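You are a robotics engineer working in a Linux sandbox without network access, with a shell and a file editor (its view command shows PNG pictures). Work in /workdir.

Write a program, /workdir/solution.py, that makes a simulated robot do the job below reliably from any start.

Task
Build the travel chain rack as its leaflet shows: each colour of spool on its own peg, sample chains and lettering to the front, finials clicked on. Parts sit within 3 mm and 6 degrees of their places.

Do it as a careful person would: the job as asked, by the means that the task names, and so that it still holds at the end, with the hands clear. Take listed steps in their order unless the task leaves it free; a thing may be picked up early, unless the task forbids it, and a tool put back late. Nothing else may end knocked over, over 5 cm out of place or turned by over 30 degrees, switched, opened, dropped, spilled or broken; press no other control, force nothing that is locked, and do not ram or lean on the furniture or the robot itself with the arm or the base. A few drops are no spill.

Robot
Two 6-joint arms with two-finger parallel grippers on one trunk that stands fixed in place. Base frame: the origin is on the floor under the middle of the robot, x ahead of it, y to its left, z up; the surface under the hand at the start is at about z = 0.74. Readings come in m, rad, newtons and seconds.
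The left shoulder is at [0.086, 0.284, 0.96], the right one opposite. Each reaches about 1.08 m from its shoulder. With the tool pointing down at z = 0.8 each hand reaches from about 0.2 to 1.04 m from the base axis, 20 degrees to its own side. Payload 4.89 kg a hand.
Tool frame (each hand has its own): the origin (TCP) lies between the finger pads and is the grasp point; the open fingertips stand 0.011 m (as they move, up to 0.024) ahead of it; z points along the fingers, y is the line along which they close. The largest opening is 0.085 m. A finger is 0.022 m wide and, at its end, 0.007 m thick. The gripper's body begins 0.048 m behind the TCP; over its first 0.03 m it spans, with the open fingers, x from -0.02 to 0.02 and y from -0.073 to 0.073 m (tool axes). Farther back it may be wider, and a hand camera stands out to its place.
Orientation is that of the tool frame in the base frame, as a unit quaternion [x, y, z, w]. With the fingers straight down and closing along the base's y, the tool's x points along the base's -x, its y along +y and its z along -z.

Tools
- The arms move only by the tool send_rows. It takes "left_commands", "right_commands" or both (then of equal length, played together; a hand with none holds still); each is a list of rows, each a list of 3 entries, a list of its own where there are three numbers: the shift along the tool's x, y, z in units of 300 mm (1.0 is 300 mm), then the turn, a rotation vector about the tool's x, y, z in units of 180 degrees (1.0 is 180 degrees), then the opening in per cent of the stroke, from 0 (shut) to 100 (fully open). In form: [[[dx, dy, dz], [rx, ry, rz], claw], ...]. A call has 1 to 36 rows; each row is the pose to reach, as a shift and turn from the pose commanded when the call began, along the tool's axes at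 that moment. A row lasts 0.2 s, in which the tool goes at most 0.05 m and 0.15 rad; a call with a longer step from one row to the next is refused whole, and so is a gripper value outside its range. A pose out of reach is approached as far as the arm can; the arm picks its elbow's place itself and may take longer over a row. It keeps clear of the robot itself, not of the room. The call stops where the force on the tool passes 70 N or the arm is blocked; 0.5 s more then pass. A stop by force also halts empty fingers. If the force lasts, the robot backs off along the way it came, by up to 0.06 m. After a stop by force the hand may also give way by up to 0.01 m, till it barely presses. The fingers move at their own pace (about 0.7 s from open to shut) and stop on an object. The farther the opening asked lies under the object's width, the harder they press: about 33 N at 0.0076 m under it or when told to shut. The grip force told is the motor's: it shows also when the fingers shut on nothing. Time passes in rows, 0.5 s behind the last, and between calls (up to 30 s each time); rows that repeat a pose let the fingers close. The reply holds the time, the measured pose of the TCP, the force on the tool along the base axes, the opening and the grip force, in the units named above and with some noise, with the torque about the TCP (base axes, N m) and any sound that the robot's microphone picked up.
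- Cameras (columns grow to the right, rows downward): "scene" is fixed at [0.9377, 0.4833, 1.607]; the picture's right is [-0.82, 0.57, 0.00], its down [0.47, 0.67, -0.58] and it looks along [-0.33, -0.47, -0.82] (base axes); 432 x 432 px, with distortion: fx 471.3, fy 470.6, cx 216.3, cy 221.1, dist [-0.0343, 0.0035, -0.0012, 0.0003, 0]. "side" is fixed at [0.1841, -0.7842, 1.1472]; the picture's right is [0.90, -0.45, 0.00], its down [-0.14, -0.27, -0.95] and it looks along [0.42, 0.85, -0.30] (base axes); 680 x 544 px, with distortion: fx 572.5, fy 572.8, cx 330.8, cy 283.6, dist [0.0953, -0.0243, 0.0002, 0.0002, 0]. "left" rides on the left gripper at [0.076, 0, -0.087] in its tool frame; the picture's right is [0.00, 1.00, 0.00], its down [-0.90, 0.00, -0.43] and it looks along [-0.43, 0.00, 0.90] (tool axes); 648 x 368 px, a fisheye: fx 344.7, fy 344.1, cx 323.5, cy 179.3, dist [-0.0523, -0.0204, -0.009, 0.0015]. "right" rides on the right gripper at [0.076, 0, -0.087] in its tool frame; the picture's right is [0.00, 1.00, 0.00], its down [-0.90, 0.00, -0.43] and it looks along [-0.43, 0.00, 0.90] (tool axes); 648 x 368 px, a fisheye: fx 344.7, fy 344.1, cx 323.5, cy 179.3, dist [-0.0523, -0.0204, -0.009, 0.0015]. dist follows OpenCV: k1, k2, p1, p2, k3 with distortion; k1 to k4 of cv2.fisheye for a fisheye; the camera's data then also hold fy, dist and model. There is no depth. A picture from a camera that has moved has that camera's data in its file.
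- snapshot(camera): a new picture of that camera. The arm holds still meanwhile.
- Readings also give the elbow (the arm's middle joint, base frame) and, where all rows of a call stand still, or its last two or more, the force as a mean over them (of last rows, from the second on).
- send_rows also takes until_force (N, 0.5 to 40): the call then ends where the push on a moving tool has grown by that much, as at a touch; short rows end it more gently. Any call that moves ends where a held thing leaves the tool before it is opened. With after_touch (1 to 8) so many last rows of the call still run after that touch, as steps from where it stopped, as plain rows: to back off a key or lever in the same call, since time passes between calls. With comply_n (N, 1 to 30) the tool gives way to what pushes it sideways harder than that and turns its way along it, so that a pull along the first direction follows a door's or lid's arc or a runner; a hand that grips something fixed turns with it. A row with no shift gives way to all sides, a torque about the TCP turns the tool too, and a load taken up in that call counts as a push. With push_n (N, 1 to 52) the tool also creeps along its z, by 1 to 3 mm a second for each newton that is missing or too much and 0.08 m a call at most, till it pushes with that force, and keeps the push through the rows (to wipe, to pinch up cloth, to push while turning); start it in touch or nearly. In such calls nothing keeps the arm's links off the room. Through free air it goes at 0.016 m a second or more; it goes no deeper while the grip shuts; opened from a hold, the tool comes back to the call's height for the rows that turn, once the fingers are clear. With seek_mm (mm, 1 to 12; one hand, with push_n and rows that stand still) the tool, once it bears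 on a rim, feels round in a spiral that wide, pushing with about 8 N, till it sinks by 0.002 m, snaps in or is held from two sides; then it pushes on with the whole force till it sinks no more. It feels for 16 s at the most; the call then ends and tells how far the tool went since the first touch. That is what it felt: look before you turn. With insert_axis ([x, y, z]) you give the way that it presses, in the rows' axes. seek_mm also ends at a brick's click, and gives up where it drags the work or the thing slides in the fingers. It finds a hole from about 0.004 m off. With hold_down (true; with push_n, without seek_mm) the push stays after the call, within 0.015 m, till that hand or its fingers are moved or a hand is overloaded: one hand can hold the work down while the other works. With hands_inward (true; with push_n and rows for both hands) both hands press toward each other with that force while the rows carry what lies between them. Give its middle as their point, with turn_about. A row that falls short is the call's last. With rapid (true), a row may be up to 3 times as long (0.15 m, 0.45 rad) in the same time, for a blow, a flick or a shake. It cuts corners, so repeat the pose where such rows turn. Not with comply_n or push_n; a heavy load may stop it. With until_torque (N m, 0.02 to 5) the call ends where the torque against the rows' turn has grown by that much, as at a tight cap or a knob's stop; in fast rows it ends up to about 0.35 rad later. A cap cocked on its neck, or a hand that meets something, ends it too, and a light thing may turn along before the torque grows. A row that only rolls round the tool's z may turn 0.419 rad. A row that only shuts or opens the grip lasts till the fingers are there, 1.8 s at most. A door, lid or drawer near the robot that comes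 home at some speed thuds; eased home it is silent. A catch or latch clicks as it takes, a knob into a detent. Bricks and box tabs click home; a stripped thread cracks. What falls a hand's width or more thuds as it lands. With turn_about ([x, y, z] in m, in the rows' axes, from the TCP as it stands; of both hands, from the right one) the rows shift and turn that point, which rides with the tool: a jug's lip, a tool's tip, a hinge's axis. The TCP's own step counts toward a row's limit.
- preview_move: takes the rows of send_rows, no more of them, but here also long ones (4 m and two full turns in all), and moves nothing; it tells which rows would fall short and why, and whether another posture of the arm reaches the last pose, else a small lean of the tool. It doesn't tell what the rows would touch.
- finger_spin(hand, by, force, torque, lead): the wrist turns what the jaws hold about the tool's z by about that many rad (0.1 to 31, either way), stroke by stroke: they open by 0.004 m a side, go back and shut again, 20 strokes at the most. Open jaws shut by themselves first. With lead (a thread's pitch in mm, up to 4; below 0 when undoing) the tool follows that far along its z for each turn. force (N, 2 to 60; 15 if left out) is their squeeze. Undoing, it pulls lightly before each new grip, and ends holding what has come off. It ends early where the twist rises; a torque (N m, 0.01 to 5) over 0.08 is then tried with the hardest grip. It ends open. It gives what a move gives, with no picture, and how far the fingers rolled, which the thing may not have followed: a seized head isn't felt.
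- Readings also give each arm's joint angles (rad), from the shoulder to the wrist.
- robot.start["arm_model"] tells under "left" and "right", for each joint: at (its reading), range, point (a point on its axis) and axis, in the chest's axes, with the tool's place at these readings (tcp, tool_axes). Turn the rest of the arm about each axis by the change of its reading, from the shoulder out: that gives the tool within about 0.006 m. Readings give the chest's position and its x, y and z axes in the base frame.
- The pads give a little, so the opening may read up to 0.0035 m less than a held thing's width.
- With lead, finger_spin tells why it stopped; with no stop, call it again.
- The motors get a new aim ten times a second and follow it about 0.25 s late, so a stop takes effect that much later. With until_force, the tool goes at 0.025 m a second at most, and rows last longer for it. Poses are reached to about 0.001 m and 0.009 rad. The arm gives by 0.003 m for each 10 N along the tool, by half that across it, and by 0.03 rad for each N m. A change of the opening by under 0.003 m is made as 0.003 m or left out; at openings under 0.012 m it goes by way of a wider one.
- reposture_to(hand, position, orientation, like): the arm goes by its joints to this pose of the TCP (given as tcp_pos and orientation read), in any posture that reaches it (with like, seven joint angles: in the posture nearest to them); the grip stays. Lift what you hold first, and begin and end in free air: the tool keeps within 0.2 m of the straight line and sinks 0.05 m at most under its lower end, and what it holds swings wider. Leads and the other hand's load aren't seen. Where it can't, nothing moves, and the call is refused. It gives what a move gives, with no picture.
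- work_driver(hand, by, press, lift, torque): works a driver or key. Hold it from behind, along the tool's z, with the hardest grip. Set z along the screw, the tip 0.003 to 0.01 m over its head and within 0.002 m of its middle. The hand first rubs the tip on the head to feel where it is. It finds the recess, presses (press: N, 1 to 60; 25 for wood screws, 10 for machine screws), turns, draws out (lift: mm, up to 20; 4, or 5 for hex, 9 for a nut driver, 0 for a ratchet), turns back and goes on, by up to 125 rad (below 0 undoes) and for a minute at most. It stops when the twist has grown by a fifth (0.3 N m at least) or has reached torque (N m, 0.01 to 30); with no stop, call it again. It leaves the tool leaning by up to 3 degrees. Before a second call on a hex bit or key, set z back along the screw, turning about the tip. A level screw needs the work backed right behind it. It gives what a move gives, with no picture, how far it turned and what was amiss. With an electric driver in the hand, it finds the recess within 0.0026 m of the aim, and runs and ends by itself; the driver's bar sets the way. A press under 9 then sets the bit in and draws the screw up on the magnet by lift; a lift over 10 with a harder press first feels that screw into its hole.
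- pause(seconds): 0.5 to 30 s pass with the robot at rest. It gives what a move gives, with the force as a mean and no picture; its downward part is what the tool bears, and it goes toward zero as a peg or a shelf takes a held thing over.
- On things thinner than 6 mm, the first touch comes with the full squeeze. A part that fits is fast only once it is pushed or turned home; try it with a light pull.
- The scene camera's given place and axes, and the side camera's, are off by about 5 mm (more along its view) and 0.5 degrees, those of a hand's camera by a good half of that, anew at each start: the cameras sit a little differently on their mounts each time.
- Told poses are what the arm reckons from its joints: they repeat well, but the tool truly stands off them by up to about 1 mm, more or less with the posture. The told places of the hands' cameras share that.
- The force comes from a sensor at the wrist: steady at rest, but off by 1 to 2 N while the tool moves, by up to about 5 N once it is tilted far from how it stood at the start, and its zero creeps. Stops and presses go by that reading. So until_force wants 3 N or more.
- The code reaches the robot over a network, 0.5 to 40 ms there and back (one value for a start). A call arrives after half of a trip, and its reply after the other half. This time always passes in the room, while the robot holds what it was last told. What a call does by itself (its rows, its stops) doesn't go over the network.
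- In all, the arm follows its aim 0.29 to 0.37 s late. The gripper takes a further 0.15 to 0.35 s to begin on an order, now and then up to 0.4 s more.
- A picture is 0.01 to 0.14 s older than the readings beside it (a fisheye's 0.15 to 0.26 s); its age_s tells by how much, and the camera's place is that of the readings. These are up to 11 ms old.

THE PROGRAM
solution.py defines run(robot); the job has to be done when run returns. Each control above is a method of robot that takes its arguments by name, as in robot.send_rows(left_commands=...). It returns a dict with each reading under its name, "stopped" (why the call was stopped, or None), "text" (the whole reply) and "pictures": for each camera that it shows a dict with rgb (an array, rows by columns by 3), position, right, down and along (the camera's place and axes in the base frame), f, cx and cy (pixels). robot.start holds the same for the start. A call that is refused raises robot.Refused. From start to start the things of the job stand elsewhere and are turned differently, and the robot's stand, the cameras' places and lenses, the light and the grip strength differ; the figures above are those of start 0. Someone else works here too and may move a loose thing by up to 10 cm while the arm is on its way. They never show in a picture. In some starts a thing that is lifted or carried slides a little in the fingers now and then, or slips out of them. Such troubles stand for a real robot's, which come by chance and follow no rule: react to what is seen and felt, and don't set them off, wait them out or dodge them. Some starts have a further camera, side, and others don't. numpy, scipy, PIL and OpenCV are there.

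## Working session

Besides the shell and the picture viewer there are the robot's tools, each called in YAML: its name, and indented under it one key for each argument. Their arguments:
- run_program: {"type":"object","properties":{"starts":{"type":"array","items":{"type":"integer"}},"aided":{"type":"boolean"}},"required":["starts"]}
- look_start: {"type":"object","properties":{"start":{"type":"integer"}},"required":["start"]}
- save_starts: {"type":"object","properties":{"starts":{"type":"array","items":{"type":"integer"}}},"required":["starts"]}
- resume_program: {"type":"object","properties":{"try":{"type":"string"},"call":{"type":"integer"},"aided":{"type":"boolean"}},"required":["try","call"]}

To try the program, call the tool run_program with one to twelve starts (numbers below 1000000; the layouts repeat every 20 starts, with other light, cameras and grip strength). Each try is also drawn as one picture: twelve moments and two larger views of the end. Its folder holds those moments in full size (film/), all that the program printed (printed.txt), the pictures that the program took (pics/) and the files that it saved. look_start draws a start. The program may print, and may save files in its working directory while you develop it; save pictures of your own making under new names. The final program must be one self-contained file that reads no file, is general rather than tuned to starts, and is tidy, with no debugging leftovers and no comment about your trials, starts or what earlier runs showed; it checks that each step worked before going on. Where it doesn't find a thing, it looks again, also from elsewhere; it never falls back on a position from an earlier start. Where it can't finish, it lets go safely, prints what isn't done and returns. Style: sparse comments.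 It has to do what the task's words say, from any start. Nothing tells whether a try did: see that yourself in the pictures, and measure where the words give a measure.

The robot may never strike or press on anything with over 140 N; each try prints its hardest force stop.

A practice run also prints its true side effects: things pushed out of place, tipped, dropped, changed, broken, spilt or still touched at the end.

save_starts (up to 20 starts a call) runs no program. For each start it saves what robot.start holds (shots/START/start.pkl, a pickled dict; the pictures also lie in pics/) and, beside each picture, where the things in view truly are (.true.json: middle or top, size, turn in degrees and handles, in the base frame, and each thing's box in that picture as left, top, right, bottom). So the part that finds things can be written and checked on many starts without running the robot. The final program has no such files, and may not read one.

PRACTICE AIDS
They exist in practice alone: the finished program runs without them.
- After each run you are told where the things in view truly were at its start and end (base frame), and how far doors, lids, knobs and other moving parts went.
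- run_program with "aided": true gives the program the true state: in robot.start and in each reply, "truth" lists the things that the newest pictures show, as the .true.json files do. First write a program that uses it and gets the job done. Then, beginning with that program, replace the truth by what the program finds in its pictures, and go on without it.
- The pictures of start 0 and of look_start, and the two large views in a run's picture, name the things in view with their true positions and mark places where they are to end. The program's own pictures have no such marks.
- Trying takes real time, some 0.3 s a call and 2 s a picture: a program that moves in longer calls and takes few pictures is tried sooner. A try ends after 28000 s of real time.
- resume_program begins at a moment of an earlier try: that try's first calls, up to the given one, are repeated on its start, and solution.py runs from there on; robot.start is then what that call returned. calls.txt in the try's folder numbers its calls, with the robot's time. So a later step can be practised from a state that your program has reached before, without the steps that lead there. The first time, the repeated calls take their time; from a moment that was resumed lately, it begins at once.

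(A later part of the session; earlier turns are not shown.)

```bash
cd /workdir && cat src/c_see.py src/d_find.py
```

```text
# ---------------------------------------------------------------- pictures and model fitting

class View:
    """A picture from a hand's camera; it follows that hand's calibration."""

    def __init__(self, picture, arm):
        self.soft = cv2.GaussianBlur(np.array(picture['rgb'], np.float32), (0, 0), 0.6)
        self.focal = np.array([picture['f'], picture['fy']])
        self.centre = np.array([picture['cx'], picture['cy']])
        self.bend = np.array(picture['dist'], float)
        self.arm, self.width = arm, arm.width
        axes = Rotation.from_matrix(np.array([picture[k] for k in ('right', 'down', 'along')]).T).as_matrix()
        self.told = frame(axes @ MOUNT[:3, :3].T, arm.told[:3, 3])

    @property
    def tool(self):
        return shift(z=self.arm.level) @ self.told

    @property
    def pose(self):
        return self.tool @ self.arm.mount

    @property
    def eye(self):
        return self.pose[:3, 3]

    @cached_property
    def shades(self):
        """Log red and log blue against green, and log brightness."""
        return np.log(self.soft + 8) @ np.array([[1, 0, 1 / 3], [-1, -1, 1 / 3], [0, 1, 1 / 3]], np.float32)

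    @cached_property
    def hue(self):
        """The shades against those of the table."""
        hue = self.shades - self.arm.cast
        table = hue[(norm(hue[..., :2]) < 0.04) & (np.abs(hue[..., 2]) < 0.7), 2]
        return hue - np.float32([0, 0, np.percentile(table, 60) if len(table) > 3000 else 0])

    @cached_property
    def clear(self):
        """Where the picture shows neither its rim nor the fingers."""
        rows, columns = self.soft.shape[:2]
        mask = self.holds(np.dstack(np.meshgrid(np.arange(columns), np.arange(rows)))).astype(np.float32)
        for box in fingers(self.width).boxes:
            pixels = self.project(apply(self.tool, grid(*[np.linspace(*span, 3) for span in box])))
            cv2.fillConvexPoly(mask, cv2.convexHull(pixels.astype(np.int32)), 0)
        return cv2.erode(mask, np.ones((5, 5)))

    def project(self, points):
        q, k = apply(inv(self.pose), points), self.bend
        off = norm(q[..., :2]) + 1e-9
        angle = np.arctan2(off, q[..., 2])
        s = np.minimum(angle, 1.1) ** 2
        radius = angle * (1 + s * (k[0] + s * (k[1] + s * (k[2] + s * k[3]))))
        return self.centre + self.focal * q[..., :2] * (radius / off)[..., None]

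    def holds(self, pixels, rim=4):
        inside = ((pixels > rim) & (pixels < np.array(self.soft.shape[1::-1]) - 1 - rim)).all(-1)
        return inside & (norm((pixels - self.centre) / self.focal) < 0.92)

    def shows(self, points, others=()):
        seen, eye = self.holds(self.project(points)), self.eye
        for other in [*others, Part('fingers', self.tool, fingers(self.width))]:
            if seen.any():
                back = inv(other.pose)
                seen[seen] = ~other.solid.hides(apply(back, points[seen]), apply(back, eye), 0.8)
        return seen

    def sample(self, pixels, image):
        flat = pixels.reshape(len(pixels), -1, 2).astype(np.float32)
        values = cv2.remap(image, flat[..., 0], flat[..., 1], cv2.INTER_CUBIC, borderMode=cv2.BORDER_REPLICATE)
        return values.reshape(pixels.shape[:-1] + image.shape[2:])

    def hues(self, points, others):
        points = points[self.shows(points, others)]
        return self.sample(self.project(points), self.hue) if len(points) else np.zeros((0, 3))


class Trace:
    """A part's outline in one view, with the picture's edge strength across it."""
    STEP = 0.5

    def __init__(self, view, part, reach, others=()):
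        self.view, pose = view, part.pose
        rows = part.solid.outline(apply(inv(pose), view.eye))
        points, ways = apply(pose, rows[:, 0]), rows[:, 1:] @ pose[:3, :3].T
        pixels = view.project(points)
        slope = (view.project(points[:, None] + 0.01 * np.eye(3)) - pixels[:, None]) / 0.01
        tangent = np.einsum('nk,nkp->np', ways[:, 0], slope)
        normal = unit(tangent)[:, ::-1] * (1, -1)
        pull = np.einsum('nkp,np->nk', slope, normal)
        keep = view.holds(pixels) if part.kind == 'pads' else view.shows(points, others)
        keep &= norm(tangent) > 0.25 * norm(pull)
        for face, other in ((2, 3), (3, 2)):
            # the two borders of a face seen nearly edge-on blur into one
            wide = np.abs((ways[:, face] * pull).sum(1))
            keep &= (wide > 3) | ((ways[:, other] * (view.eye - points)).sum(1) > 0)
        self.points, self.pull, self.count = points[keep], pull[keep], keep.sum()
        self.pixels, self.normal, self.rows = pixels[keep], normal[keep], rows[keep]  #D
        if not self.count:
            return
        across = np.arange(-reach - 1, reach + 1.1, self.STEP)
        lines = pixels[keep, None] + across[:, None] * normal[keep, None]
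        beside = unit(tangent[keep])[:, None, None] * np.array([-1.5, 0, 1.5])[:, None]
        colour = view.sample(lines[:, :, None] + beside, view.soft).mean(2)
        change = colour[:, 2:] - colour[:, :-2]
        grey = change.mean(-1, keepdims=True)
        level = ndimage.uniform_filter1d(colour[:, 1:-1].mean(-1), 41, axis=1, mode='nearest')
        self.strength = norm(grey + 2 * (change - grey)) / np.sqrt(level + 20)
        self.across = across[1:-1]

    def jacobian(self, pose):
        """Pixels across the outline for each small twist of what carries it, in that frame."""
        pull = self.pull @ pose[:3, :3]
        return np.hstack([pull, np.cross(apply(inv(pose), self.points), pull)])

    def misses(self, spread):
        """How far off the likeliest edge lies at each point, and how clear it is."""
        s = self.strength
        peak = (s[:, 1:-1] >= s[:, :-2]) & (s[:, 1:-1] > s[:, 2:])
        merit = peak * s[:, 1:-1] / (1 + (self.across[1:-1] / spread) ** 2)
        n, k = np.arange(self.count), merit.argmax(1) + 1
        a, b, c = s[n, k - 1], s[n, k], s[n, k + 1]
        miss = self.across[k] + self.STEP * np.clip((c - a) / (2 * (2 * b - a - c) + 1e-9), -1, 1)
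        return miss, peak.any(1) * b ** 4 / (b ** 4 + 0.7 ** 4)


def without(parts, *left_out):
    return [part for part in parts if part not in left_out]


def traces(parts, views, reach, others=()):
    found = [Trace(view, part, reach, without(parts, part) + list(others)) for view in views for part in parts]
    return [t for t in found if t.count]


def agreement(found, least=12):
    """The share of the outline that lies on clear edges."""
    hits = [clear * (np.abs(miss) < 1.1) for miss, clear in (t.misses(1.5) for t in found)]
    return sum(h.sum() for h in hits) / max(sum(map(len, hits)), least)


def sweep(found, carrier, slack):
    """The twist within the slack that puts most of the outline on edges."""
    jacobian = np.concatenate([t.jacobian(carrier) for t in found])
    merit = np.concatenate([t.strength / (t.strength + 2) for t in found])
    keep = slice(None, None, len(merit) // 500 + 1)
    jacobian, merit = jacobian[keep], merit[keep]
    wide = slack * np.percentile(np.abs(jacobian), 80, axis=0)
    counts = (wide / 1.2).astype(int)
    while np.prod(2.0 * counts + 1) > 12000:
        counts[counts.argmax()] -= 1
    steps = grid(*[np.linspace(-s, s, 2 * n + 1) * (n > 0) for s, n in zip(slack, counts)])
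    index = np.rint((steps @ jacobian.T - found[0].across[0]) / Trace.STEP).astype(int)
    total = merit[np.arange(len(merit)), np.clip(index, 0, merit.shape[1] - 1)].mean(1)
    return steps[np.argmax(total * (1 - 0.03 * ((steps / slack) ** 2).sum(1)))]


def fit(parts, views, carrier, slack, others=()):
    """The move that puts the parts, as one, onto their edges in the views, and the agreement there.

    The slack is how far they may be off, along (mm) and about (degrees) the carrier's axes."""
    slack = np.r_[slack[:3], np.radians(slack[3:])] + 1e-6
    others = without(others, *parts)
    step = np.zeros(6)

    def traced(reach):
        here = carrier @ twist(step)
        return here, traces([part.at(here @ inv(carrier) @ part.pose) for part in parts], views, reach, others)

    here, found = traced(3)
    if found:
        views = [view for view in views if any(t.view is view for t in found)]
        reach = max(np.percentile(norm(t.jacobian(here) * slack), 90) for t in found)
        if reach > 2:
            step = sweep(traced(min(int(1.3 * reach) + 2, 45))[1], here, slack)
    for spread in (3, 2, 1.5):
        here, found = traced(4)
        if not found:
            return np.eye(4), 0.0
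        jacobian = np.concatenate([t.jacobian(here) for t in found])
        miss, clear = np.concatenate([t.misses(spread) for t in found], axis=1)
        more = np.zeros(6)
        for _ in range(4):
            weight = clear / (1 + ((miss - jacobian @ more) * 2.5 / spread) ** 2)
            stiff = jacobian.T @ (jacobian * weight[:, None]) + np.diag(4 / slack ** 2)
            more = np.linalg.solve(stiff, jacobian.T @ (weight * miss) - 4 * step / slack ** 2)
        step = untwist(twist(step) @ twist(more))
    here, found = traced(3)
    return here @ inv(carrier), agreement(found)


def pads_of(view):
    return Part('pads', view.tool, Pads(view.width))


def calibrate_roughly(arm, views):
    """Finds the camera's colour cast from the table, and its place on the hand from the finger pads."""
    shades = np.concatenate([view.shades[::4, ::4].reshape(-1, 3) for view in views])
    shades = shades[shades[:, 2] > 4.4]
    count, reds, blues = np.histogram2d(*shades[:, :2].T, 80, [(-0.4, 0.4)] * 2)
    red, blue = np.unravel_index(ndimage.gaussian_filter(count, 1).argmax(), count.shape)
    arm.cast = np.median(shades[norm(shades[:, :2] - (reds[red], blues[blue]) - 0.005) < 0.04], 0)
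    for slack in ((9, 9, 14, 0, 0, 0), (2, 2, 4, 0, 0, 1.5)):
        steps = []
        for view in views:
            move, _ = fit([pads_of(view)], [view], frame(view.pose[:3, :3], view.tool[:3, 3]), slack)
            steps.append(untwist(inv(view.tool) @ inv(move) @ view.tool))
        arm.mount = twist(np.median(steps, 0)) @ arm.mount


def calibrate(arm, views, parts):
    """Refines the camera's place on the hand, and the hand's height, from the pads and parts seen in many views."""
    parts = [part.at(part.pose) for part in parts]
    loose = np.r_[[3.0] * 3, [0.0003] * 3, np.tile([5, 5, 0.01, 1e-5, 1e-5, 0.05], len(parts)), 3.0]
    for reach, spread in ((6, 4), (4, 2.5), (3, 1.5), (3, 1.5)):
        stiff, push = np.diag(loose ** -2), np.zeros(len(loose))
        push[:6] = -untwist(inv(MOUNT) @ arm.mount) / loose[:6] ** 2
        found = [(None, Trace(view, pads_of(view), reach)) for view in views]
        for k, part in enumerate(parts):
            if part.kind not in ('easel', 'leaflet'):
                found += [(k, t) for t in traces([part], views, reach, without(parts, part))]
        for k, t in found:
            miss, clear = t.misses(spread)
            weight = clear / (1 + (miss * 2.5 / spread) ** 2) * (100 if k is None else 1)
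            jacobian = np.zeros((t.count, len(loose)))
            jacobian[:, :6] = -t.jacobian(t.view.pose)
            if k is not None:
                jacobian[:, 6 + 6 * k:12 + 6 * k] = t.jacobian(shift(*parts[k].middle))
                jacobian[:, -1] = -t.pull[:, 2]
            stiff += jacobian.T @ (jacobian * weight[:, None])
            push += jacobian.T @ (weight * miss)
        step = np.linalg.solve(stiff, push)
        arm.mount, arm.level = arm.mount @ twist(step[:6]), arm.level + step[-1]
        for k, part in enumerate(parts):
            carrier = shift(*part.middle)
            part.pose = carrier @ twist(step[6 + 6 * k:12 + 6 * k] * (1, 1, 0, 0, 0, 1)) @ inv(carrier) @ part.pose


# ---------------------------------------------------------------- finding things
# Hues are log red, log blue and log brightness against the table's.

WOOD = (0.22, -0.18, 0.0), (0.12, 0.12, 0.5)
LOOKS = {
    'base': ((0.29, -0.29, 0.0), (0.12, 0.1, 0.5)), 'shelf': WOOD, 'rail': WOOD,
    'cheek': ((0.18, -0.11, -0.05), (0.09, 0.09, 0.5)),
    'bar': ((0.5, 0.26, -0.8), (0.18, 0.13, 0.5)),
    'sign': ((0.25, 0.03, 0.0), (0.12, 0.08, 0.5)),
    'finial': ((0.35, -0.75, -0.7), (0.2, 0.35, 0.6)),
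    'stand': ((0.35, -0.22, -0.7), (0.14, 0.12, 0.35)),
    'easel': ((0.1, 0.04, 0.1), (0.06, 0.07, 0.4)),
    'table': ((0.01, -0.005, -0.1), (0.04, 0.035, 0.3)),
}
PAINTS = {
    'green': (-0.49, -0.33, -0.32), 'white': (0.06, 0.06, 0.36), 'red': (0.88, 0.02, -0.31),
    'black': (0.07, 0.08, -0.61), 'purple': (0.39, 0.62, -0.12), 'blue': (-0.19, 0.51, -0.19),
    'yellow': (0.1, -0.59, 0.05), 'pink': (0.26, 0.19, 0.24),
}
ROUND = ('spool', 'finial')


def likeness(hues, kind):
    if kind == 'spool':
        return np.ones(hues.shape[:-1], np.float32)
    middle, spread = np.float32(LOOKS[kind])
    return 1 / (1 + ((((hues - middle) / spread) ** 2).sum(-1) / 3) ** 3)


class Chart:
    """A grid over a piece of the table, onto which views are laid."""
    CELL = 2.0

    def __init__(self, low=(230, -680), high=(1230, 680)):
        self.low = np.array(low, float)
        self.shape = tuple(4 * cv2.getOptimalDFTSize(int(n)) for n in (high - self.low) / self.CELL / 4)

    def lay(self, view, height, image):
        """The image as it would lie at this height, and how well the view sees each cell."""
        coarse = grid(*[np.arange(1.5, n, 4) for n in self.shape]) * self.CELL + self.low
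        points = np.c_[coarse, np.full(len(coarse), height)].reshape(self.shape[0] // 4, -1, 3)
        sight = view.eye - points
        fine = np.dstack([view.project(points), 1e5 * np.maximum(sight[..., 2], 0) / norm(sight) ** 3])
        u, v, weight = cv2.split(cv2.resize(np.float32(fine), self.shape[::-1]))
        return cv2.remap(image, u, v, cv2.INTER_LINEAR), weight * cv2.remap(view.clear, u, v, cv2.INTER_NEAREST)

    def edges(self, views, height, kind):
        """Edges beside the kind's colour, as complex numbers with twice their direction."""
        total, seen = np.zeros(self.shape, np.complex64), np.full(self.shape, 0.1, np.float32)
        for view in views:
            hue, weight = self.lay(view, height, view.hue)
            slope = sum(part * cv2.Sobel(hue, -1, *order) for part, order in ((1 / 8, (0, 1)), (1j / 8, (1, 0))))
            doubled = (slope ** 2).sum(-1)
            beside = cv2.dilate(likeness(hue, kind), np.ones((5, 5)))
            total += weight * beside * doubled / (np.abs(doubled) + 0.05 ** 2)
            seen += weight
        return total / seen

    def spots(self, views, kind, rest, count):
        """The likeliest poses of a part that lies on the table as rest tells."""
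        solid = SOLIDS[kind]
        rows = solid.outline(apply(inv(rest), (1, 2, 9000)))
        points, tangents = apply(rest, rows[:, 0]), rows[:, 1] @ rest[:3, :3].T
        flat = (np.abs(tangents[:, 2]) < 0.8) & (rows[:, 2] @ rest[2, :3] > -0.05)
        points, tangents = points[flat], tangents[flat]
        spectrum = fft.fft2(self.edges(views, TABLE + np.median(points[:, 2]), kind))
        size = norm(points[:, :2]).max()
        yaws = [0] if kind in ROUND and tilt(rest) < 1 else np.linspace(0, 360, 2 * int(size / 2 + 6), False)
        best, best_yaw = np.full(self.shape, -1.0), np.zeros(self.shape)
        for yaw in yaws:
            cells = np.rint(apply(turn('z', yaw), points)[:, :2] / self.CELL).astype(int) % self.shape
            stamp = np.zeros(self.shape, np.complex64)
            np.add.at(stamp, tuple(cells.T), -(apply(turn('z', yaw), tangents) @ (1, 1j, 0)) ** 2 / len(cells))
            score = fft.ifft2(spectrum * fft.fft2(stamp).conj()).real
            best_yaw[score > best], best = yaw, np.maximum(best, score)
        peaks = np.argwhere((best == ndimage.maximum_filter(best, 7)) & (best > 0.1))
        peaks = peaks[np.argsort(-best[tuple(peaks.T)])[:count]]
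        return [shift(*(self.low + cell * self.CELL), TABLE) @ turn('z', best_yaw[tuple(cell)]) @ rest for cell in peaks]


def settle(parts, views, slack, others, rise=0.0):
    """Fits things that stand on a level support, in place; gives the agreement."""
    first = parts[0]
    carrier = shift(*first.middle) @ turn('z', bearing(first.pose[:, 0]))
    spin = 0 if first.kind in ROUND and tilt(first.pose) < 20 else np.degrees(slack / first.solid.radius)
    move, share = fit(parts, views, carrier, (slack, slack, rise, 0, 0, min(spin, 12)), others)
    for part in parts:
        part.pose = move @ part.pose
    return share


def overlaps(part, others):
    core = apply(part.pose, part.solid.core)
    return any((other.distance(core) < 0).mean() > 0.04 for other in others)


def hues_at(points, views, others):
    return np.concatenate([view.hues(points, others) for view in views])


def paint_misfits(part, views, others):
    """How unlike each paint the ends of a spool look."""
    ends = np.concatenate([ring(12) * 8.5 + (0, 0, z) for z in (-1, 44)])
    hues = hues_at(apply(part.pose, ends), views, [part, *others])
    if not len(hues):
        return np.full(len(PAINTS), 0.3)
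    return np.percentile(norm((hues[:, None] - list(PAINTS.values())) * (1, 1, 0.4)), 65, axis=0)


def resembles(part, views, others):
    """From 0 to 1: whether the part has its colour and, if small, stands on plain ground."""
    others = without(others, part)
    if part.kind == 'spool':
        misfits = paint_misfits(part, views, others)
        misfit = misfits[list(PAINTS).index(part.colour)] if part.colour else misfits.min()
        share = np.clip(2 - (2 * misfit - misfits.min()) / 0.35, 0, 1)
    else:
        hues = hues_at(apply(part.pose, part.solid.core), views, others)
        share = min(1, 2 * likeness(hues, part.kind).mean()) if len(hues) else 0.0
    if part.kind in ROUND:
        around = hues_at(ring(16) * (part.solid.radius + 3) + (*part.middle[:2], TABLE), views, [part, *others])
        if len(around):
            share *= min(1, 1.4 * (norm((around - np.median(around, 0)) * (1, 1, 0.7)) < 0.3).mean())
    return share


def find(sample, count, views, known, chart, rests=(np.eye(4),), riders=()):
    """Up to count parts like the sample, best first, each in a list with what rides on it."""
    found = []
    for rest in rests:
        for pose in chart.spots(views, sample.kind, rest, 2 * count + 8):
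            for flip in (0, 180) if riders else (0,):
                about = shift(*sample.solid.middle)
                part = sample.at(pose @ about @ turn('z', flip) @ inv(about))
                group = [part] + [Part(rider, part.pose @ seat) for rider, seat in riders]
                if not overlaps(part, known) and resembles(part, views, known + group) > 0.3:
                    share = settle(group, views, 20 if part.kind == 'easel' else 5, known)
                    seen = len({t.view for t in traces([part], views, 1, known)})
                    share *= resembles(part, views, known + group) * min(1, (seen + 2) / (min(len(views), 3) + 2))
                    found.append((share, group))
    kept = []
    for share, group in sorted(found, key=lambda f: -f[0]):
        if share > 0.4 and len(kept) < count and not overlaps(group[0], sum(kept, [])):
            group[0].merit = share
            kept.append(group)
    DBG.append([(round(float(s), 2), g in kept, g[0]) for s, g in sorted(found, key=lambda f: -f[0]) if g in kept or not overlaps(g[0], sum(kept, []))])  #D
    return kept


def front_evidence(part, views, others):
    """Above zero where the part's front is where its pose has it, below zero where it is opposite."""
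    others, votes = without(others, part), 0.0
    for view in views:
        def seen(*axes):
            points = apply(part.pose, grid(*axes))
            hues = view.hues(points, others)
            return hues if len(hues) > 0.45 * len(points) else None

        eye = apply(inv(part.pose), view.eye) - part.solid.middle
        side, square = np.sign(eye[1]), abs(eye[1]) / norm(eye)
        weight = (square > 0.25) * square * (350 / norm(eye)) ** 2
        if part.kind == 'base':
            wood, slot = (seen((-90, 90), s * np.arange(18, 31, 3), [21]) for s in (-1, 1))
            if wood is not None and slot is not None:
                votes += np.median(wood[:, 2]) - np.median(slot[:, 2])
        elif part.kind == 'bar':
            gaps, chains = (seen(np.arange(x, 71, 20), [side * 8], np.arange(18, 43, 3)) for x in (-60, -70))
            if gaps is not None and chains is not None:
                DBG.append((side, weight, gaps[:, :2].mean() - chains[:, :2].mean()))  #D
                votes -= side * weight * np.clip((gaps[:, :2].mean() - chains[:, :2].mean()) / 0.025 - 1, -1, 1)
        elif part.kind == 'sign':
            face = seen(np.arange(-36, 37, 1.5), [side * 2.5], np.arange(16, 41, 3))
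            if face is not None:
                votes -= side * weight * np.clip(np.ptp(np.percentile(face[:, 2], (5, 95))) / 0.1 - 2.4, -1, 1)
    return votes
```

```bash
cd /workdir && cat src/e_arm.py src/f_plan.py
```

```text
# ---------------------------------------------------------------- arms

def tool_down(at, yaw=0.0, lean=0.0):
    """A tool pose whose camera looks toward yaw; lean swings the fingers that way."""
    return shift(*at) @ turn('z', yaw) @ turn('y', 180 - lean)


class Arm:
    LINKS, WRIST, SIDESTEP, LENGTH = (425.0, 392.0), 100.0, 134.0, 242.0
    REACH, GIRTH, STROKE = 803.0, 58.0, 85.3

    def __init__(self, robot, side):
        self.robot, self.side = robot, side
        self.outward = 1 if side == 'left' else -1
        self.mount, self.level, self.cast = MOUNT.copy(), 0.0, None
        self.root = 1000 * (np.array(robot.start['chest position']) + (0.06, 0.42 * self.outward, 0))
        self.read(robot.start)
        self.opening, self.commanded = self.width, self.told

    def read(self, reply):
        def told(name):
            return np.array(reply[f'{self.side}_{name}'], float)
        self.told = frame(Rotation.from_quat(told('orientation')).as_matrix(), 1000 * told('tcp_pos'))
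        self.width = round(1000 * float(told('gripper_width')), 1)
        self.force = told('mean force' if f'{self.side}_mean force' in reply else 'wrist_force')
        self.reply = reply

    @property
    def pose(self):
        return shift(z=self.level) @ self.told

    def plane(self, wrist):
        """The way out along the arm and the way across it."""
        flat = (wrist - self.root)[:2]
        angle = np.arctan2(flat[1], flat[0]) + self.outward * np.arcsin(min(1, self.SIDESTEP / norm(flat)))
        return np.array([np.cos(angle), np.sin(angle), 0]), np.array([-np.sin(angle), np.cos(angle), 0])

    def stance(self, tool):
        """Wrist centre, finger direction and roll: straight lines in these stay within the joints' ranges."""
        z = tool[:3, 2]
        wrist = tool[:3, 3] - self.LENGTH * z
        ahead = unit(np.cross(z, self.plane(wrist)[1]))
        return np.r_[wrist, z, np.arctan2(-tool[:3, 0] @ np.cross(z, ahead), -tool[:3, 0] @ ahead)]

    def tool_at(self, stance):
        z = unit(stance[3:6])
        ahead = unit(np.cross(z, self.plane(stance[:3])[1]))
        x = -np.cos(stance[6]) * ahead - np.sin(stance[6]) * np.cross(z, ahead)
        return frame(np.array([x, np.cross(z, x), z]).T, stance[:3] + self.LENGTH * z)

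    def joints(self, tool):
        """The wrist centre, the joint before it, the forearm's end and the elbow."""
        stance = self.stance(tool)
        across = self.plane(stance[:3])[1]
        knuckle = stance[:3] - self.WRIST * unit(np.cross(stance[3:6], across))
        span = knuckle + self.outward * self.SIDESTEP * across - self.root
        along = (self.LINKS[0] ** 2 - self.LINKS[1] ** 2 + span @ span) / (2 * norm(span))
        rise = np.sqrt(max(self.LINKS[0] ** 2 - along ** 2, 0))
        return stance[:3], knuckle, self.root + span, self.root + along * unit(span) + rise * np.cross(unit(span), across)

    def stretch(self, tool):
        return norm(self.joints(tool)[2] - self.root)

    def drawn_in(self, tool):
        """The pose, brought toward the shoulder as far as the arm's reach asks."""
        for _ in range(6):
            excess = self.stretch(tool) - self.REACH
            if excess > 0:
                tool = shift(*(-excess * unit((self.stance(tool)[:3] - self.root) * (1, 1, 0)))) @ tool
        return tool

    def spine(self, tool):
        """Points along the middle of the wrist and the forearm."""
        joints = self.joints(tool)
        return np.concatenate([np.linspace(a, b, 8) for a, b in zip(joints, joints[1:])])

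    def between(self, a, b, step=45.0, swing=8.0):
        start, end = self.stance(a), self.stance(b)
        count = 1
        while True:
            poses = [self.tool_at(start + (end - start) * k / count) for k in range(count + 1)]
            excess = np.max([np.divide(apart(p, q), (step, swing)) for p, q in zip(poses, poses[1:])])
            if excess <= 1:
                return poses[1:]
            count = int(np.ceil(count * excess))

    def send(self, poses, **options):
        """Plays the poses as rows; tells whether all of them ran."""
        claw = float(np.clip(self.opening / self.STROKE * 100, 0, 100))
        poses = [shift(z=-self.level) @ pose for pose in poses]
        for first in range(0, len(poses), 36):
            batch = poses[first:first + 36]
            steps = [untwist(inv(self.commanded) @ pose) for pose in batch]
            rows = [[(s[:3] / 300).tolist(), (s[3:] / np.pi).tolist(), claw] for s in steps]
            self.read(self.robot.send_rows(**{f'{self.side}_commands': rows}, **options))
            log_move(self, batch, options)  #D
            # the commanded pose is not told: it is reckoned, and drawn toward the measured one
            if self.reply['stopped'] or max(np.divide(apart(batch[-1], self.told), (3, 1.5))) > 1:
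                self.commanded = self.told
                return False
            self.commanded = batch[-1] @ twist(0.3 * untwist(inv(batch[-1]) @ self.told))
        return True

    def go(self, *stops, step=45.0, rest=0, **options):
        stops = [self.pose, *stops]
        poses = [pose for a, b in zip(stops, stops[1:]) for pose in self.between(a, b, step)]
        return self.send(poses + stops[-1:] * rest, **options)

    def grip(self, opening):
        self.opening = opening
        self.send([shift(z=self.level) @ self.commanded])

    def look(self):
        """A picture; the arm has to have been at rest for a moment, since pictures come late."""
        reply = self.robot.snapshot(camera=self.side)
        log_view(self, reply)  #D
        return View(reply['pictures'][self.side], self)


# ---------------------------------------------------------------- planning

# kind: width, the part's axis that the fingers close along, places for the pads 11 mm behind their tips
SITES = {
    'cheek': (10, 0, grid([0], (-25, -15, -5, 10, 25, 40), (45, 65, 75, 88))),
    'shelf': (34, 1, grid((-40, -20, 0, 20, 40), [0], (12.8, 15.3, 17))),
    'rail': (24, 1, grid((-40, -20, 0, 20, 40), [0], (13.3, 15.8, 17.5))),
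    'bar': (14, 1, grid((-40, 0, 40), [0], (42, 48, 51, 54))),
    'spool': (27, 1, grid([0], [0], (28, 35, 41))),
    'finial': (16, 1, grid([0], [0], (14, 16.3, 17.8))),
    'sign': (5, 1, grid((-15, 0, 15), [0], (38, 45))),
}
LEANS = (0, -10, 10, -20, 20, -30, 30, -45, 45)
EASE = 6.0
Grasp = namedtuple('Grasp', 'cost tool width')
Transfer = namedtuple('Transfer', 'cost arm grasp start goal opening drop')


def twins(kind):
    """Turns that leave a part as it was."""
    angles = range(0, 360, 15) if kind in ROUND else (0, 180) if kind in ('shelf', 'rail') else (0,)
    return [turn('z', angle) for angle in angles]


@lru_cache(None)
def grasps(kind):
    """Poses of the tool in the part's frame, the soundest first."""
    solid, (width, axis, sites) = SOLIDS[kind], SITES[kind]
    tip, weight = tip_reach(width), solid.core.mean(0)
    pad = grid([0] if kind in ROUND else np.linspace(-10, 10, 7), [width / 2 - 1.5], tip - np.arange(0.5, 24))
    found = []
    for site, flip, lean in itertools.product(sites, (0,) if kind in ROUND else (0, 180), LEANS):
        tool = tool_down(site, flip + 90 * (axis == 0), lean) @ shift(z=11 - tip)
        touch = (solid.distance(apply(tool, pad)) < 0).mean()
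        cost = abs(lean) / 20 + 0.8 * (1 - touch) + (norm((site - weight)[:2]) / 50) ** 2
        if solid.high[0] > 100:
            # with one end under the camera, a slide along the part shows
            cost += (1.5 if kind == 'bar' else 0.3) * max(0, 1 - site @ tool[:3, 0] / 30)
        if touch > 0.25:
            found.append(Grasp(cost, tool, width))
    return sorted(found, key=lambda grasp: grasp.cost)


def clearance(points, parts, enough):
    least, low, high = enough, points.min(0), points.max(0)
    for part in parts:
        a, b = part.bounds + ((-max(least, 0),), (max(least, 0),))
        if (a < high).all() and (b > low).all():
            near = points[((points > a) & (points < b)).all(1)]
            if len(near):
                least = min(least, part.distance(near).min())
    return least


def room(arm, tool, points, parts, enough=25.0):
    """How far the arm, and the points that ride on its tool, stay from the parts."""
    return min(clearance(apply(tool, points), parts, enough),
               clearance(arm.spine(tool), parts, enough + arm.GIRTH) - arm.GIRTH)


def strain(arm, tool):
    """The cost of a posture."""
    stance, stretch = arm.stance(tool), arm.stretch(shift(z=45) @ tool)
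    roll = abs(np.degrees(stance[6]))
    if max(stretch, arm.stretch(tool)) > arm.REACH or stretch < 260 or roll > 168 or stance[5] > -0.55:
        return np.inf
    return max(0, stretch - 760) / 80 + 0.3 * (roll / 168) ** 2


def crowding(arm, tool, opening, parts):
    """The cost of how near the hand comes to things, at the pose and above it."""
    points = hand_points(opening)
    if apply(tool, points)[:, 2].min() < TABLE + 0.5 or arm.spine(tool)[:, 2].min() < TABLE + arm.GIRTH + 8:
        return np.inf
    least = 10.0
    for lift in (0, 20, 45):
        least = room(arm, shift(z=lift) @ tool, points, parts, least)
        if least < 0.3:
            return np.inf
    return 1.5 * (1 - least / 10) ** 3


def best_stop(arm, grasp, poses, openings, drops, parts, limit):
    """The cheapest of the part's poses for this grasp, with the opening and the height to let go from."""
    best = (limit, None, None, None)
    options = [(strain(arm, pose @ grasp.tool), pose) for pose in poses]
    for cost, pose in sorted(options, key=lambda option: option[0]):
        for (k, opening), drop in itertools.product(enumerate(openings), drops):
            total = cost + 0.1 * k + 0.06 * drop
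            if total < best[0]:
                total += crowding(arm, shift(z=drop) @ pose @ grasp.tool, grasp.width + opening, parts)
                if total < best[0]:
                    best = (total, pose, grasp.width + opening, drop)
    return best


def plan_transfer(arms, part, goals, parts, limit=9.0):
    """The best way to take the part to one of the goals in one go; arms come with a cost each."""
    best, others = None, without(parts, part)
    starts = [part.pose @ twin for twin in twins(part.kind)] if part.kind in ROUND else [part.pose]
    for grasp, (arm, cost) in itertools.product(grasps(part.kind), arms):
        cost += grasp.cost
        tools = [[strain(arm, pose @ grasp.tool) for pose in poses] for poses in (starts, goals)] if cost < limit else []
        if cost + sum(map(min, tools)) >= limit:
            continue
        if part.solid.distance(apply(grasp.tool, hand_points(grasp.width + 12))).min() < 5:
            continue
        drops = (0, 3, 6, 9, 12, 15) if part.kind == 'bar' else (0,)
        placing, goal, _, drop = best_stop(arm, grasp, goals, (EASE,), drops, others, limit - cost - min(tools[0]))
        if goal is not None:
            taking, start, opening, _ = best_stop(arm, grasp, starts, (22, 14, 8), (0,), others, limit - cost - placing)
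            if start is not None:
                best = Transfer(cost + placing + taking, arm, grasp, start, goal, opening, drop)
                limit = best.cost - 0.03
    return best


def lift_needed(arm, tool, points, parts, margin):
    for lift in range(0, 450, 10):
        if room(arm, arm.drawn_in(shift(z=lift) @ tool), points, parts, margin) >= margin:
            return lift
    raise Trouble('there is no way past the things on the table')


def route(arm, goal, points, parts):
    """Poses that lead straight up, over whatever is in the way, and straight down to the goal."""
    stops = [arm.pose] + arm.between(arm.pose, goal, 35, 7.5)
    heights = []
    for k, stop in enumerate(stops):
        floor = max(0, TABLE + 25 - apply(stop, points)[:, 2].min())
        margin = min(30, 14 + 8 * min(k, len(stops) - 1 - k))
        heights.append(stop[2, 3] + floor + lift_needed(arm, shift(z=floor) @ stop, points, parts, margin))
    heights = ndimage.maximum_filter1d(heights, 3)
    heights = np.minimum(np.maximum.accumulate(heights), np.maximum.accumulate(heights[::-1])[::-1])
    raised = [shift(z=height - stop[2, 3]) @ stop for height, stop in zip(heights, stops)]
    path = arm.between(stops[0], raised[0], 35) + raised[1:] + arm.between(raised[-1], goal, 35)
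    return [arm.drawn_in(pose) for pose in path]
```

```bash
cd /workdir && cat src/g_job.py src/y_debug.py dev/env.py dev/ed.py dev/show.py dev/plan1.py
```

```text
# ---------------------------------------------------------------- the job

# entry is how far above its seat a part first meets what it sits on
Step = namedtuple('Step', 'kind colour seat support entry')
STEPS = [
    *(Step('cheek', None, (x, 0, 8), 'base', 13) for x in (90, -90)),
    *(Step('shelf', None, seat, 'cheek', 13) for seat in ((0, -31, 61), (0, 35, 106))),
    *(Step('spool', c, (x, 35, 116), 'shelf', 26.3) for x, c in zip(PEGS, ('black', 'pink', 'white', 'purple'))),
    *(Step('spool', c, (x, -31, 71), 'shelf', 26.3) for x, c in zip(PEGS, ('red', 'blue', 'yellow', 'green'))),
    *(Step('bar', None, seat, 'cheek', 28) for seat in ((0, 4.2, 78), (0, -61.2, 33))),
    Step('rail', None, (0, 66, 191), 'cheek', 22.6),
    *(Step('finial', None, (x, 66, 205), 'cheek', 8.6) for x in (-90, 90)),
    Step('sign', None, (0, 66, 196), 'rail', 9),
]
# x, y, z, yaw and lean of the tool
LOOKOUTS = {
    'left': [(680, 380, 1070, -90, 0), (690, 300, 1070, 0, -5), (600, 230, 1060, 50, -5), (480, 280, 1050, 0, -15)],
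    'right': [(700, -200, 1060, 90, 0), (650, -60, 1060, 0, -10), (480, -30, 1050, 0, -15), (430, -270, 1050, 0, -15),
              (600, -330, 1050, 0, -15), (790, -330, 1070, 0, 0), (760, -220, 1070, -90, -10)],
}


class Job:
    def __init__(self, robot):
        self.arms = [Arm(robot, side) for side in ('left', 'right')]
        self.arm = self.arms[1]
        self.parts = []
        self.load = self.in_hand = None

    def of_kind(self, kind):
        return [part for part in self.parts if part.kind == kind]

    @property
    def rack(self):
        return [part for part in self.parts if part.seat is not None]

    # ---- moving

    def body(self):
        """Points on the hand and on what it holds."""
        points = hand_points(round(max(self.arm.width, self.arm.opening)))
        return np.r_[points, apply(self.in_hand, self.load.solid.skin)] if self.load else points

    def above(self, tool, least=0):
        tool = shift(z=least) @ tool
        return shift(z=lift_needed(self.arm, tool, self.body(), without(self.parts, self.load), 15)) @ tool

    def travel(self, goal, rest=3):
        if not self.arm.go(*route(self.arm, goal, self.body(), without(self.parts, self.load)), rest=rest):
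            raise Trouble(f"the arm was stopped: {self.arm.reply['stopped']}")

    def park(self):
        self.travel(tool_down((330, 620 * self.arm.outward, 1100)), 0)

    def use(self, arm):
        if arm is not self.arm:
            self.park()
            self.arm = arm

    # ---- looking

    def survey(self):
        views = []
        for arm in self.arms:
            arm.opening = arm.STROKE
            arm.go(shift(z=max(0, 1060 - arm.pose[2, 3])) @ arm.pose)
            for x, y, z, yaw, lean in LOOKOUTS[arm.side]:
                arm.go(tool_down((x, y, z), yaw, lean), rest=3)
                views.append(arm.look())
            calibrate_roughly(arm, [view for view in views if view.arm is arm])
            if arm is not self.arm:
                arm.go(tool_down((330, 620 * arm.outward, 1100)))
        for kind, count in (('base', 1), ('stand', 1), ('easel', 2), ('bar', 2), ('shelf', 2), ('rail', 1)):
            self.parts += sum(find(Part(kind), count, views, self.parts, Chart(), riders=RIDERS.get(kind, ())), [])
        spools = sum(find(Part('spool'), 8, views, self.parts, Chart()), [])
        self.parts += spools
        for arm in self.arms:
            calibrate(arm, [view for view in views if view.arm is arm], self.parts)
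        for k, paint in zip(*linear_sum_assignment([paint_misfits(spool, views, self.parts) for spool in spools])):
            spools[k].colour = list(PAINTS)[paint]
        middle = self.of_kind('stand')[0].middle[:2]
        self.parts += sum(find(Part('finial'), 2, views, self.parts, Chart(middle - 240, middle + 240)), [])
        for part in self.parts:
            if part.kind not in ('easel', 'leaflet'):
                settle([part], views, 2, self.parts)
                self.face(part, views)
            log('found', part.name, part.middle, bearing(part.pose[:, 0]), part.merit, part.front_known)  #D
        self.of_kind('base')[0].seat = np.zeros(3)

    def face(self, part, views):
        if not part.front_known:
            evidence = front_evidence(part, views, self.parts)
            part.front_known = abs(evidence) > 0.12
            if evidence < 0:
                part.pose = part.pose @ turn('z', 180)

    def relocate(self, part):
        """Looks for a part, or the whole rack, that is no longer where it was."""
        group = self.rack if part.seat is not None else [part]
        part, views = group[0], []
        riders = [(rider.kind, inv(part.pose) @ rider.pose) for rider in group[1:]]
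        spot = part.middle[:2]
        for yaw in (0, -50, 50):
            heading = bearing(spot - self.arm.root[:2]) + yaw
            self.travel(self.above(self.arm.drawn_in(tool_down((*spot, TABLE + 280), heading, -10))))
            views.append(self.arm.look())
        found = find(part, 1, views, without(self.parts, *group), Chart(spot - 300, spot + 300), riders=riders)
        if not found:
            raise Trouble(f'the {part.name} is not to be seen')
        move = found[0][0].pose @ inv(part.pose)
        log('relocated', part.name, part.middle, found[0][0].middle, found[0][0].merit)  #D
        for member in group:
            member.pose = move @ member.pose
        part.front_known = bool(riders) or found[0][0].front_known
        self.face(part, views)

    def confirm(self, parts, view, slack, rise=0.0):
        """Fits the parts in the view, if they are still about where they were."""
        poses = [part.pose for part in parts]
        share = settle(parts, [view], slack, self.parts, rise)
        like = resembles(parts[0], [view], self.parts) if parts[0].seat is None and parts[0].kind != 'spool' else 1
        log('confirm', parts[0].name, len(parts), share, like, untwist(inv(poses[0]) @ parts[0].pose) * DEG)  #D
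        log_parts(self.parts)  #D
        if share * like > 0.35:
            return True
        for part, pose in zip(parts, poses):
            part.pose = pose
        return False

    def check_load(self, view):
        """Finds how the part sits in the fingers."""
        part = self.load
        part.pose = view.tool @ self.in_hand
        pads = view.tool @ shift(z=tip_reach(view.width) - 8)
        move, share = fit([part], [view], pads, (2, 0.3, 1, 0.3, 0, 0.5))
        slid, better = fit([part], [view], pads, (8, 0.3, 6, 0.3, 6, 0.5))
        log('in hand', share, untwist(inv(pads) @ move @ pads) * DEG, better, untwist(inv(pads) @ slid @ pads) * DEG, view.width)  #D
        if better > share + 0.07:
            move = slid
        part.pose = move @ part.pose
        self.in_hand = inv(view.tool) @ part.pose

    # ---- taking and placing

    def supports(self, step):
        parts = [part for part in self.rack if part.kind == step.support]
        ranges = [norm(part.seat - step.seat) for part in parts]
        return [part for part, far in zip(parts, ranges) if far < min(ranges) + 1]

    def seat_of(self, step):
        supports = sorted(self.supports(step), key=lambda part: part.seat[0])
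        if len(supports) == 1:
            return supports[0].pose @ shift(*(step.seat - supports[0].seat))
        left, right = (apply(part.pose, (step.seat - part.seat) * (0, 1, 1)) for part in supports)
        return shift(*(left + right) / 2) @ turn('z', bearing(right - left))

    def take(self, part, transfer):
        arm, grasp = transfer.arm, transfer.grasp
        self.use(arm)
        part.pose = transfer.start
        arm.opening = max(transfer.opening, 45)
        self.travel(self.above(part.pose @ grasp.tool, 45))
        if not self.confirm([part], arm.look(), 5):
            self.relocate(part)
            raise Trouble(f'the {part.name} had been moved')
        tool = part.pose @ grasp.tool
        if transfer.opening < 45:
            arm.grip(transfer.opening)
        if not arm.go(shift(z=(arm.pose - tool)[2, 3] - 5) @ tool, tool, until_force=6):
            arm.go(shift(z=40) @ arm.pose)
            raise Trouble(f'the fingers met something above the {part.name}')
        arm.grip(0)
        if abs(arm.width - grasp.width) > 4:
            arm.grip(transfer.opening)
            arm.go(shift(z=40) @ arm.pose)
            raise Trouble(f'the fingers missed the {part.name}')
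        off = untwist(inv(arm.pose) @ tool) * (1, 0, 1, 0, 1, 0)
        self.load, self.in_hand = part, twist(off) @ inv(grasp.tool)
        arm.go(shift(z=22) @ tool, step=12)

    def let_go(self, width):
        self.load.pose = self.arm.pose @ self.in_hand
        self.arm.grip(width + EASE)
        self.load = None
        self.arm.go(shift(z=30) @ self.arm.pose, step=15)

    def aim(self, step, twin):
        """Looks at the load and the rack; gives the tool's pose with the load on its seat."""
        view = self.arm.look()
        self.check_load(view)
        if not self.confirm(self.rack, view, 5, 1.5):
            return None
        for support in self.supports(step):
            self.confirm([support], view, 1)
        return self.seat_of(step) @ twin @ inv(self.in_hand)

    def insert(self, step, transfer, twin):
        arm, part = self.arm, self.load
        for _ in range(3):
            self.travel(self.above(self.seat_of(step) @ twin @ inv(self.in_hand), step.entry + 25))
            tool = self.aim(step, twin)
            if tool is not None:
                break
            self.relocate(self.rack[0])
        else:
            raise Trouble('the rack is not where it was seen')
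        arm.go(shift(z=(arm.pose - tool)[2, 3] - 5) @ tool, shift(z=step.entry + 5) @ tool, rest=3, until_force=5)
        tool = self.aim(step, twin)
        if tool is None:
            raise Trouble('the rack is not where it was seen')
        across = turn('z', bearing(tool[:, 1]) - 90)
        nudges, centre, lowest = grid(np.arange(-5, 6), np.arange(-2, 3), [0]) * 1.2, np.zeros(3), step.entry
        for _ in range(20):
            k = norm((nudges - centre) * (1, 1.6, 0)).argmin()
            nudge, nudges = nudges[k], np.delete(nudges, k, 0)
            aimed = shift(*apply(across, nudge)) @ tool
            arm.go(shift(z=step.entry + 4) @ aimed, shift(z=transfer.drop or -2.5) @ aimed, step=1.5, until_force=6)
            short = (arm.pose - tool)[2, 3]
            log('inserted', nudge, short, inv(across)[:3, :3] @ (arm.pose - aimed)[:3, 3], untwist(inv(aimed) @ arm.pose)[3:] * 57, inv(across)[:3, :3] @ arm.force)  #D
            if short < (step.entry - 2.5 if step.kind == 'finial' else transfer.drop + 3):
                break
            if short < lowest - 0.7:
                centre, lowest = nudge, short
            arm.go(shift(z=step.entry + 5 - short) @ arm.pose, step=10)
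        else:
            raise Trouble(f'the {part.name} does not go onto its seat')
        if step.kind == 'finial':
            arm.go(shift(z=-14) @ arm.pose, step=0.8, until_force=25)
            log('pressed', (arm.pose - tool)[2, 3], arm.force, arm.reply['text'])  #D
            arm.go(shift(z=0.3 * arm.force[2]) @ arm.pose, step=3)
        self.let_go(transfer.grasp.width)
        part.pose, part.seat = self.seat_of(step), np.array(step.seat, float)
        self.travel(self.above(tool, 70))
        self.confirm([part], arm.look(), 1.5)

    def install(self, step):
        arms = [(arm, 0.25 * (arm is not self.arm)) for arm in self.arms]
        goals = [self.seat_of(step) @ twin for twin in twins(step.kind)]
        loose = [part for part in self.of_kind(step.kind) if part.seat is None and part.colour == step.colour]
        plans = [(plan_transfer(arms, part, goals, self.parts), part) for part in loose]
        plans = [plan for plan in plans if plan[0]]
        if not plans:
            raise Trouble('there is no way to take and place it')
        transfer, part = min(plans, key=lambda plan: plan[0].cost)
        log('== plan', part.name, describe(transfer))  #D
        twin = inv(self.seat_of(step)) @ transfer.goal
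        self.take(part, transfer)
        self.insert(step, transfer, twin)


def run(robot):
    job = Job(robot)
    job.survey()
    for step in STEPS:
        for _ in range(3):
            try:
                job.install(step)
                break
            except Trouble as trouble:
                print(f'{step.kind}: {trouble}')
                log('TROUBLE', trouble)  #D
                if job.load:
                    job.arm.look()
                    return
        else:
            return
DBG = []
DEG = np.array([1, 1, 1, 57.3, 57.3, 57.3])
LOG = dict(text=[], views=[], calls=0, clock=0)
def fmt(a):
    if isinstance(a, np.ndarray): return '[' + ' '.join(f'{x:.1f}' if abs(x) >= 1 else f'{x:.2f}' for x in a.ravel()) + ']'
    if isinstance(a, (float, np.floating)): return f'{a:.2f}'
    return str(a)
def log(*a):
    LOG['text'].append(f"{LOG['clock']:.0f}s v{len(LOG['views'])-1} " + ' '.join(map(fmt, a)))
def log_move(arm, batch, options):
    r = arm.reply; LOG['calls'] += 1; LOG['clock'] = r.get('clock', 0)
    extra = {k: str(v).replace('the force on the tool changed by as much as was asked; the commanded pose now lies on the row\'s line, as far along as the tool got', 'touch')[:150] for k, v in r.items() if not k.startswith(('left', 'right', 'chest', 'stopped in')) and k not in ('text', 'pictures', 'clock', 'truth', 'taken') and v}
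    log('   move', LOG['calls'], arm.side[0], len(batch), arm.pose[:3, 3], 'err', (arm.told - batch[-1])[:3, 3], 'F', arm.force, 'w', arm.width, options or '', extra or '')
def log_view(arm, reply):
    LOG['calls'] += 1
    pic = dict(reply['pictures'][arm.side]); pic['rgb'] = cv2.imencode('.png', np.asarray(pic['rgb']))[1]
    truth = reply.get('truth')
    LOG['views'].append(dict(tag='', pic=pic, pose=arm.told, width=arm.width, side=arm.side, cal=(arm.mount, arm.level, arm.cast), truth=truth, call=LOG['calls']))
def log_parts(parts):
    if LOG['views']: LOG['views'][-1]['parts'] = [(p.kind, p.pose, p.colour, p.seat) for p in parts if p.kind in SOLIDS]
def describe(t):
    a, b = t.start @ t.grasp.tool, t.goal @ t.grasp.tool
    site = apply(t.grasp.tool, (0, 0, tip_reach(t.grasp.width) - 11))
    return f"{t.arm.side} cost {t.cost:.2f} site {fmt(site)} lean {180-tilt(a):.0f}/{180-tilt(b):.0f} open {t.opening} drop {t.drop} roll {np.degrees(t.arm.stance(a)[6]):.0f}/{np.degrees(t.arm.stance(b)[6]):.0f} stretch {t.arm.stretch(a):.0f}/{t.arm.stretch(b):.0f}"
_run = run
def run(robot):
    import pickle, time
    t0 = time.time()
    try:
        _run(robot)
    finally:
        log('real', time.time() - t0, 'cpu', time.process_time())
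        open('log.txt', 'w').write('\n'.join(LOG['text']) + '\n')
        pickle.dump(LOG['views'], open('log.pkl', 'wb'))
import glob,sys,pickle,json,time,os
sys.path.insert(0,'/workdir/dev')
from mont import mont
for f in sorted(glob.glob('/workdir/src/[a-y]*.py')):
    exec(compile(open(f).read(),f,'exec'))
np.set_printoptions(precision=2,suppress=True,linewidth=170)
class FakeArm:
    def __init__(s,side): s.mount=MOUNT.copy(); s.side=side; s.level=0.
def draw(view,parts,sc=2,others=()):
    im=cv2.resize(view.rgb[...,::-1],None,fx=sc,fy=sc,interpolation=cv2.INTER_CUBIC)
    for part in parts:
        t=Trace(view,part,3,without(others,part))
        if not t.count: continue
        m,w=t.misses(1.5)
        for p,mm,ww in zip(t.pixels,m,w):
            q=(p+.5)*sc-.5
            cv2.circle(im,(int(q[0]*16),int(q[1]*16)),16 if sc>1 else 8,(0,255,0) if abs(mm)<.8 and ww>.5 else (0,0,255),-1,cv2.LINE_AA,4)
    return cv2.rotate(im,cv2.ROTATE_180)
KIND={'travel':'base','stepped':'cheek','peg':'shelf','velvet':'bar','grooved':'rail'}
def truth_parts(things):
    out=[]
    for t in things:
        w=t['name'].split()[0];k=KIND.get(w,'spool')
        p=Part(k,shift(t['centre'][0]*1e3,t['centre'][1]*1e3,t['foot_top_z'][0]*1e3)@turn('z',t['yaw']))
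        if k=='spool': p.colour=w
        out.append(p)
    return out
def load(path):
    log=pickle.load(open(path,'rb'));arms={s:FakeArm(s) for s in('left','right')};V=[]
    for l in log:
        a=arms[l['side']];a.width=l['width'];a.told=l['pose'];v=View(l['pic'],a);v.log=l;v.rgb=np.ascontiguousarray(l['pic']['rgb']);V.append(v)
    return V,arms
def truth_of(s): return truth_parts(json.load(open(f'/workdir/shots/{s%20}/pics/000_scene.true.json'))['things'])
SURV={int(f.split('start')[1].split('/')[0]):f for f in sorted(glob.glob('/workdir/runs/00[678]_*/log.pkl'))}
def cached(s):
    V,arms=load(SURV[s]);A,K=pickle.load(open(f'/workdir/v/k{s}.pkl','rb'))
    for k,a in arms.items(): a.mount,a.level,a.cast=A[k]
    return V,arms,[Part(*k) for k in K]
def crop(v,p,r=30,sc=2):
    q=v.project(p);im=cv2.getRectSubPix(v.rgb[...,::-1].copy(),(2*r,2*r),(float(q[0]),float(q[1])))
    return cv2.resize(cv2.rotate(im,cv2.ROTATE_180),None,fx=sc,fy=sc,interpolation=cv2.INTER_CUBIC)
def run_views(d):
    out=[]
    for l in pickle.load(open(glob.glob(f'/workdir/runs/{d}/log.pkl')[-1],'rb')):
        a=FakeArm(l['side']);a.mount,a.level,a.cast=l['cal'];a.width=l['width'];a.told=l['pose']
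        pic=dict(l['pic']);pic['rgb']=cv2.imdecode(pic['rgb'],1);v=View(pic,a);v.rgb=pic['rgb'];v.log=l
        v.parts=[]
        for k,p,c,s in l.get('parts',[]): q=Part(k,p,None,c);q.seat=s;v.parts.append(q)
        out.append(v)
    return out
def sub(path, *pairs):
    p='/workdir/src/'+path; s=open(p).read()
    for a,b in zip(pairs[::2],pairs[1::2]):
        if isinstance(a,tuple):
            i=s.index(a[0]); j=s.index(a[1],i) if a[1] else len(s); s=s[:i]+b+s[j:]
        else:
            assert s.count(a)==1,(s.count(a),a); s=s.replace(a,b)
    open(p,'w').write(s)
from env import *
# run-dir cols scale idx...   (negative scale: no overlay)
V=run_views(sys.argv[1]);ims=[];sc=float(sys.argv[3])
for i in map(int,sys.argv[4:]):
    v=V[i];im=draw(v,v.parts if sc>0 else [],abs(sc),v.parts);cv2.putText(im,str(i),(5,15),0,.5,(0,255,255),1);ims.append(im)
cv2.imwrite('/workdir/v/a.png',mont(ims,int(sys.argv[2])))
from env import *
# dry planning of the whole job from the cached surveys
class Rob: pass
for s in map(int,sys.argv[1:]):
    V,arms,K=cached(s);T=truth_of(s)
    r=Rob();r.start=pickle.load(open(f'shots/{s}/start.pkl','rb'));job=Job(r)
    job.parts=T+[k for k in K if k.kind in('stand','sign','easel','leaflet')]
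    m=job.of_kind('stand')[0].middle[:2];job.parts+=sum(find(Part('finial'),2,V,job.parts,Chart(m-240,m+240)),[])
    job.parts[0].seat=np.zeros(3);out=[];t0=time.time()
    for step in STEPS:
        A=[(a,.25*(a is not job.arm)) for a in job.arms];goals=[job.seat_of(step)@t for t in twins(step.kind)]
        P=[(plan_transfer(A,p,goals,job.parts),p) for p in job.of_kind(step.kind) if p.seat is None and p.colour==step.colour]
        t,p=min(P,key=lambda x:x[0].cost if x[0] else 99)
        if t: job.arm=t.arm
        if len(sys.argv)==2 or not t or t.cost>2.5: print(s,p.name,describe(t) if t else None)
        p.pose,p.seat=job.seat_of(step),np.array(step.seat,float)
    print(s,'time',round(time.time()-t0))
```

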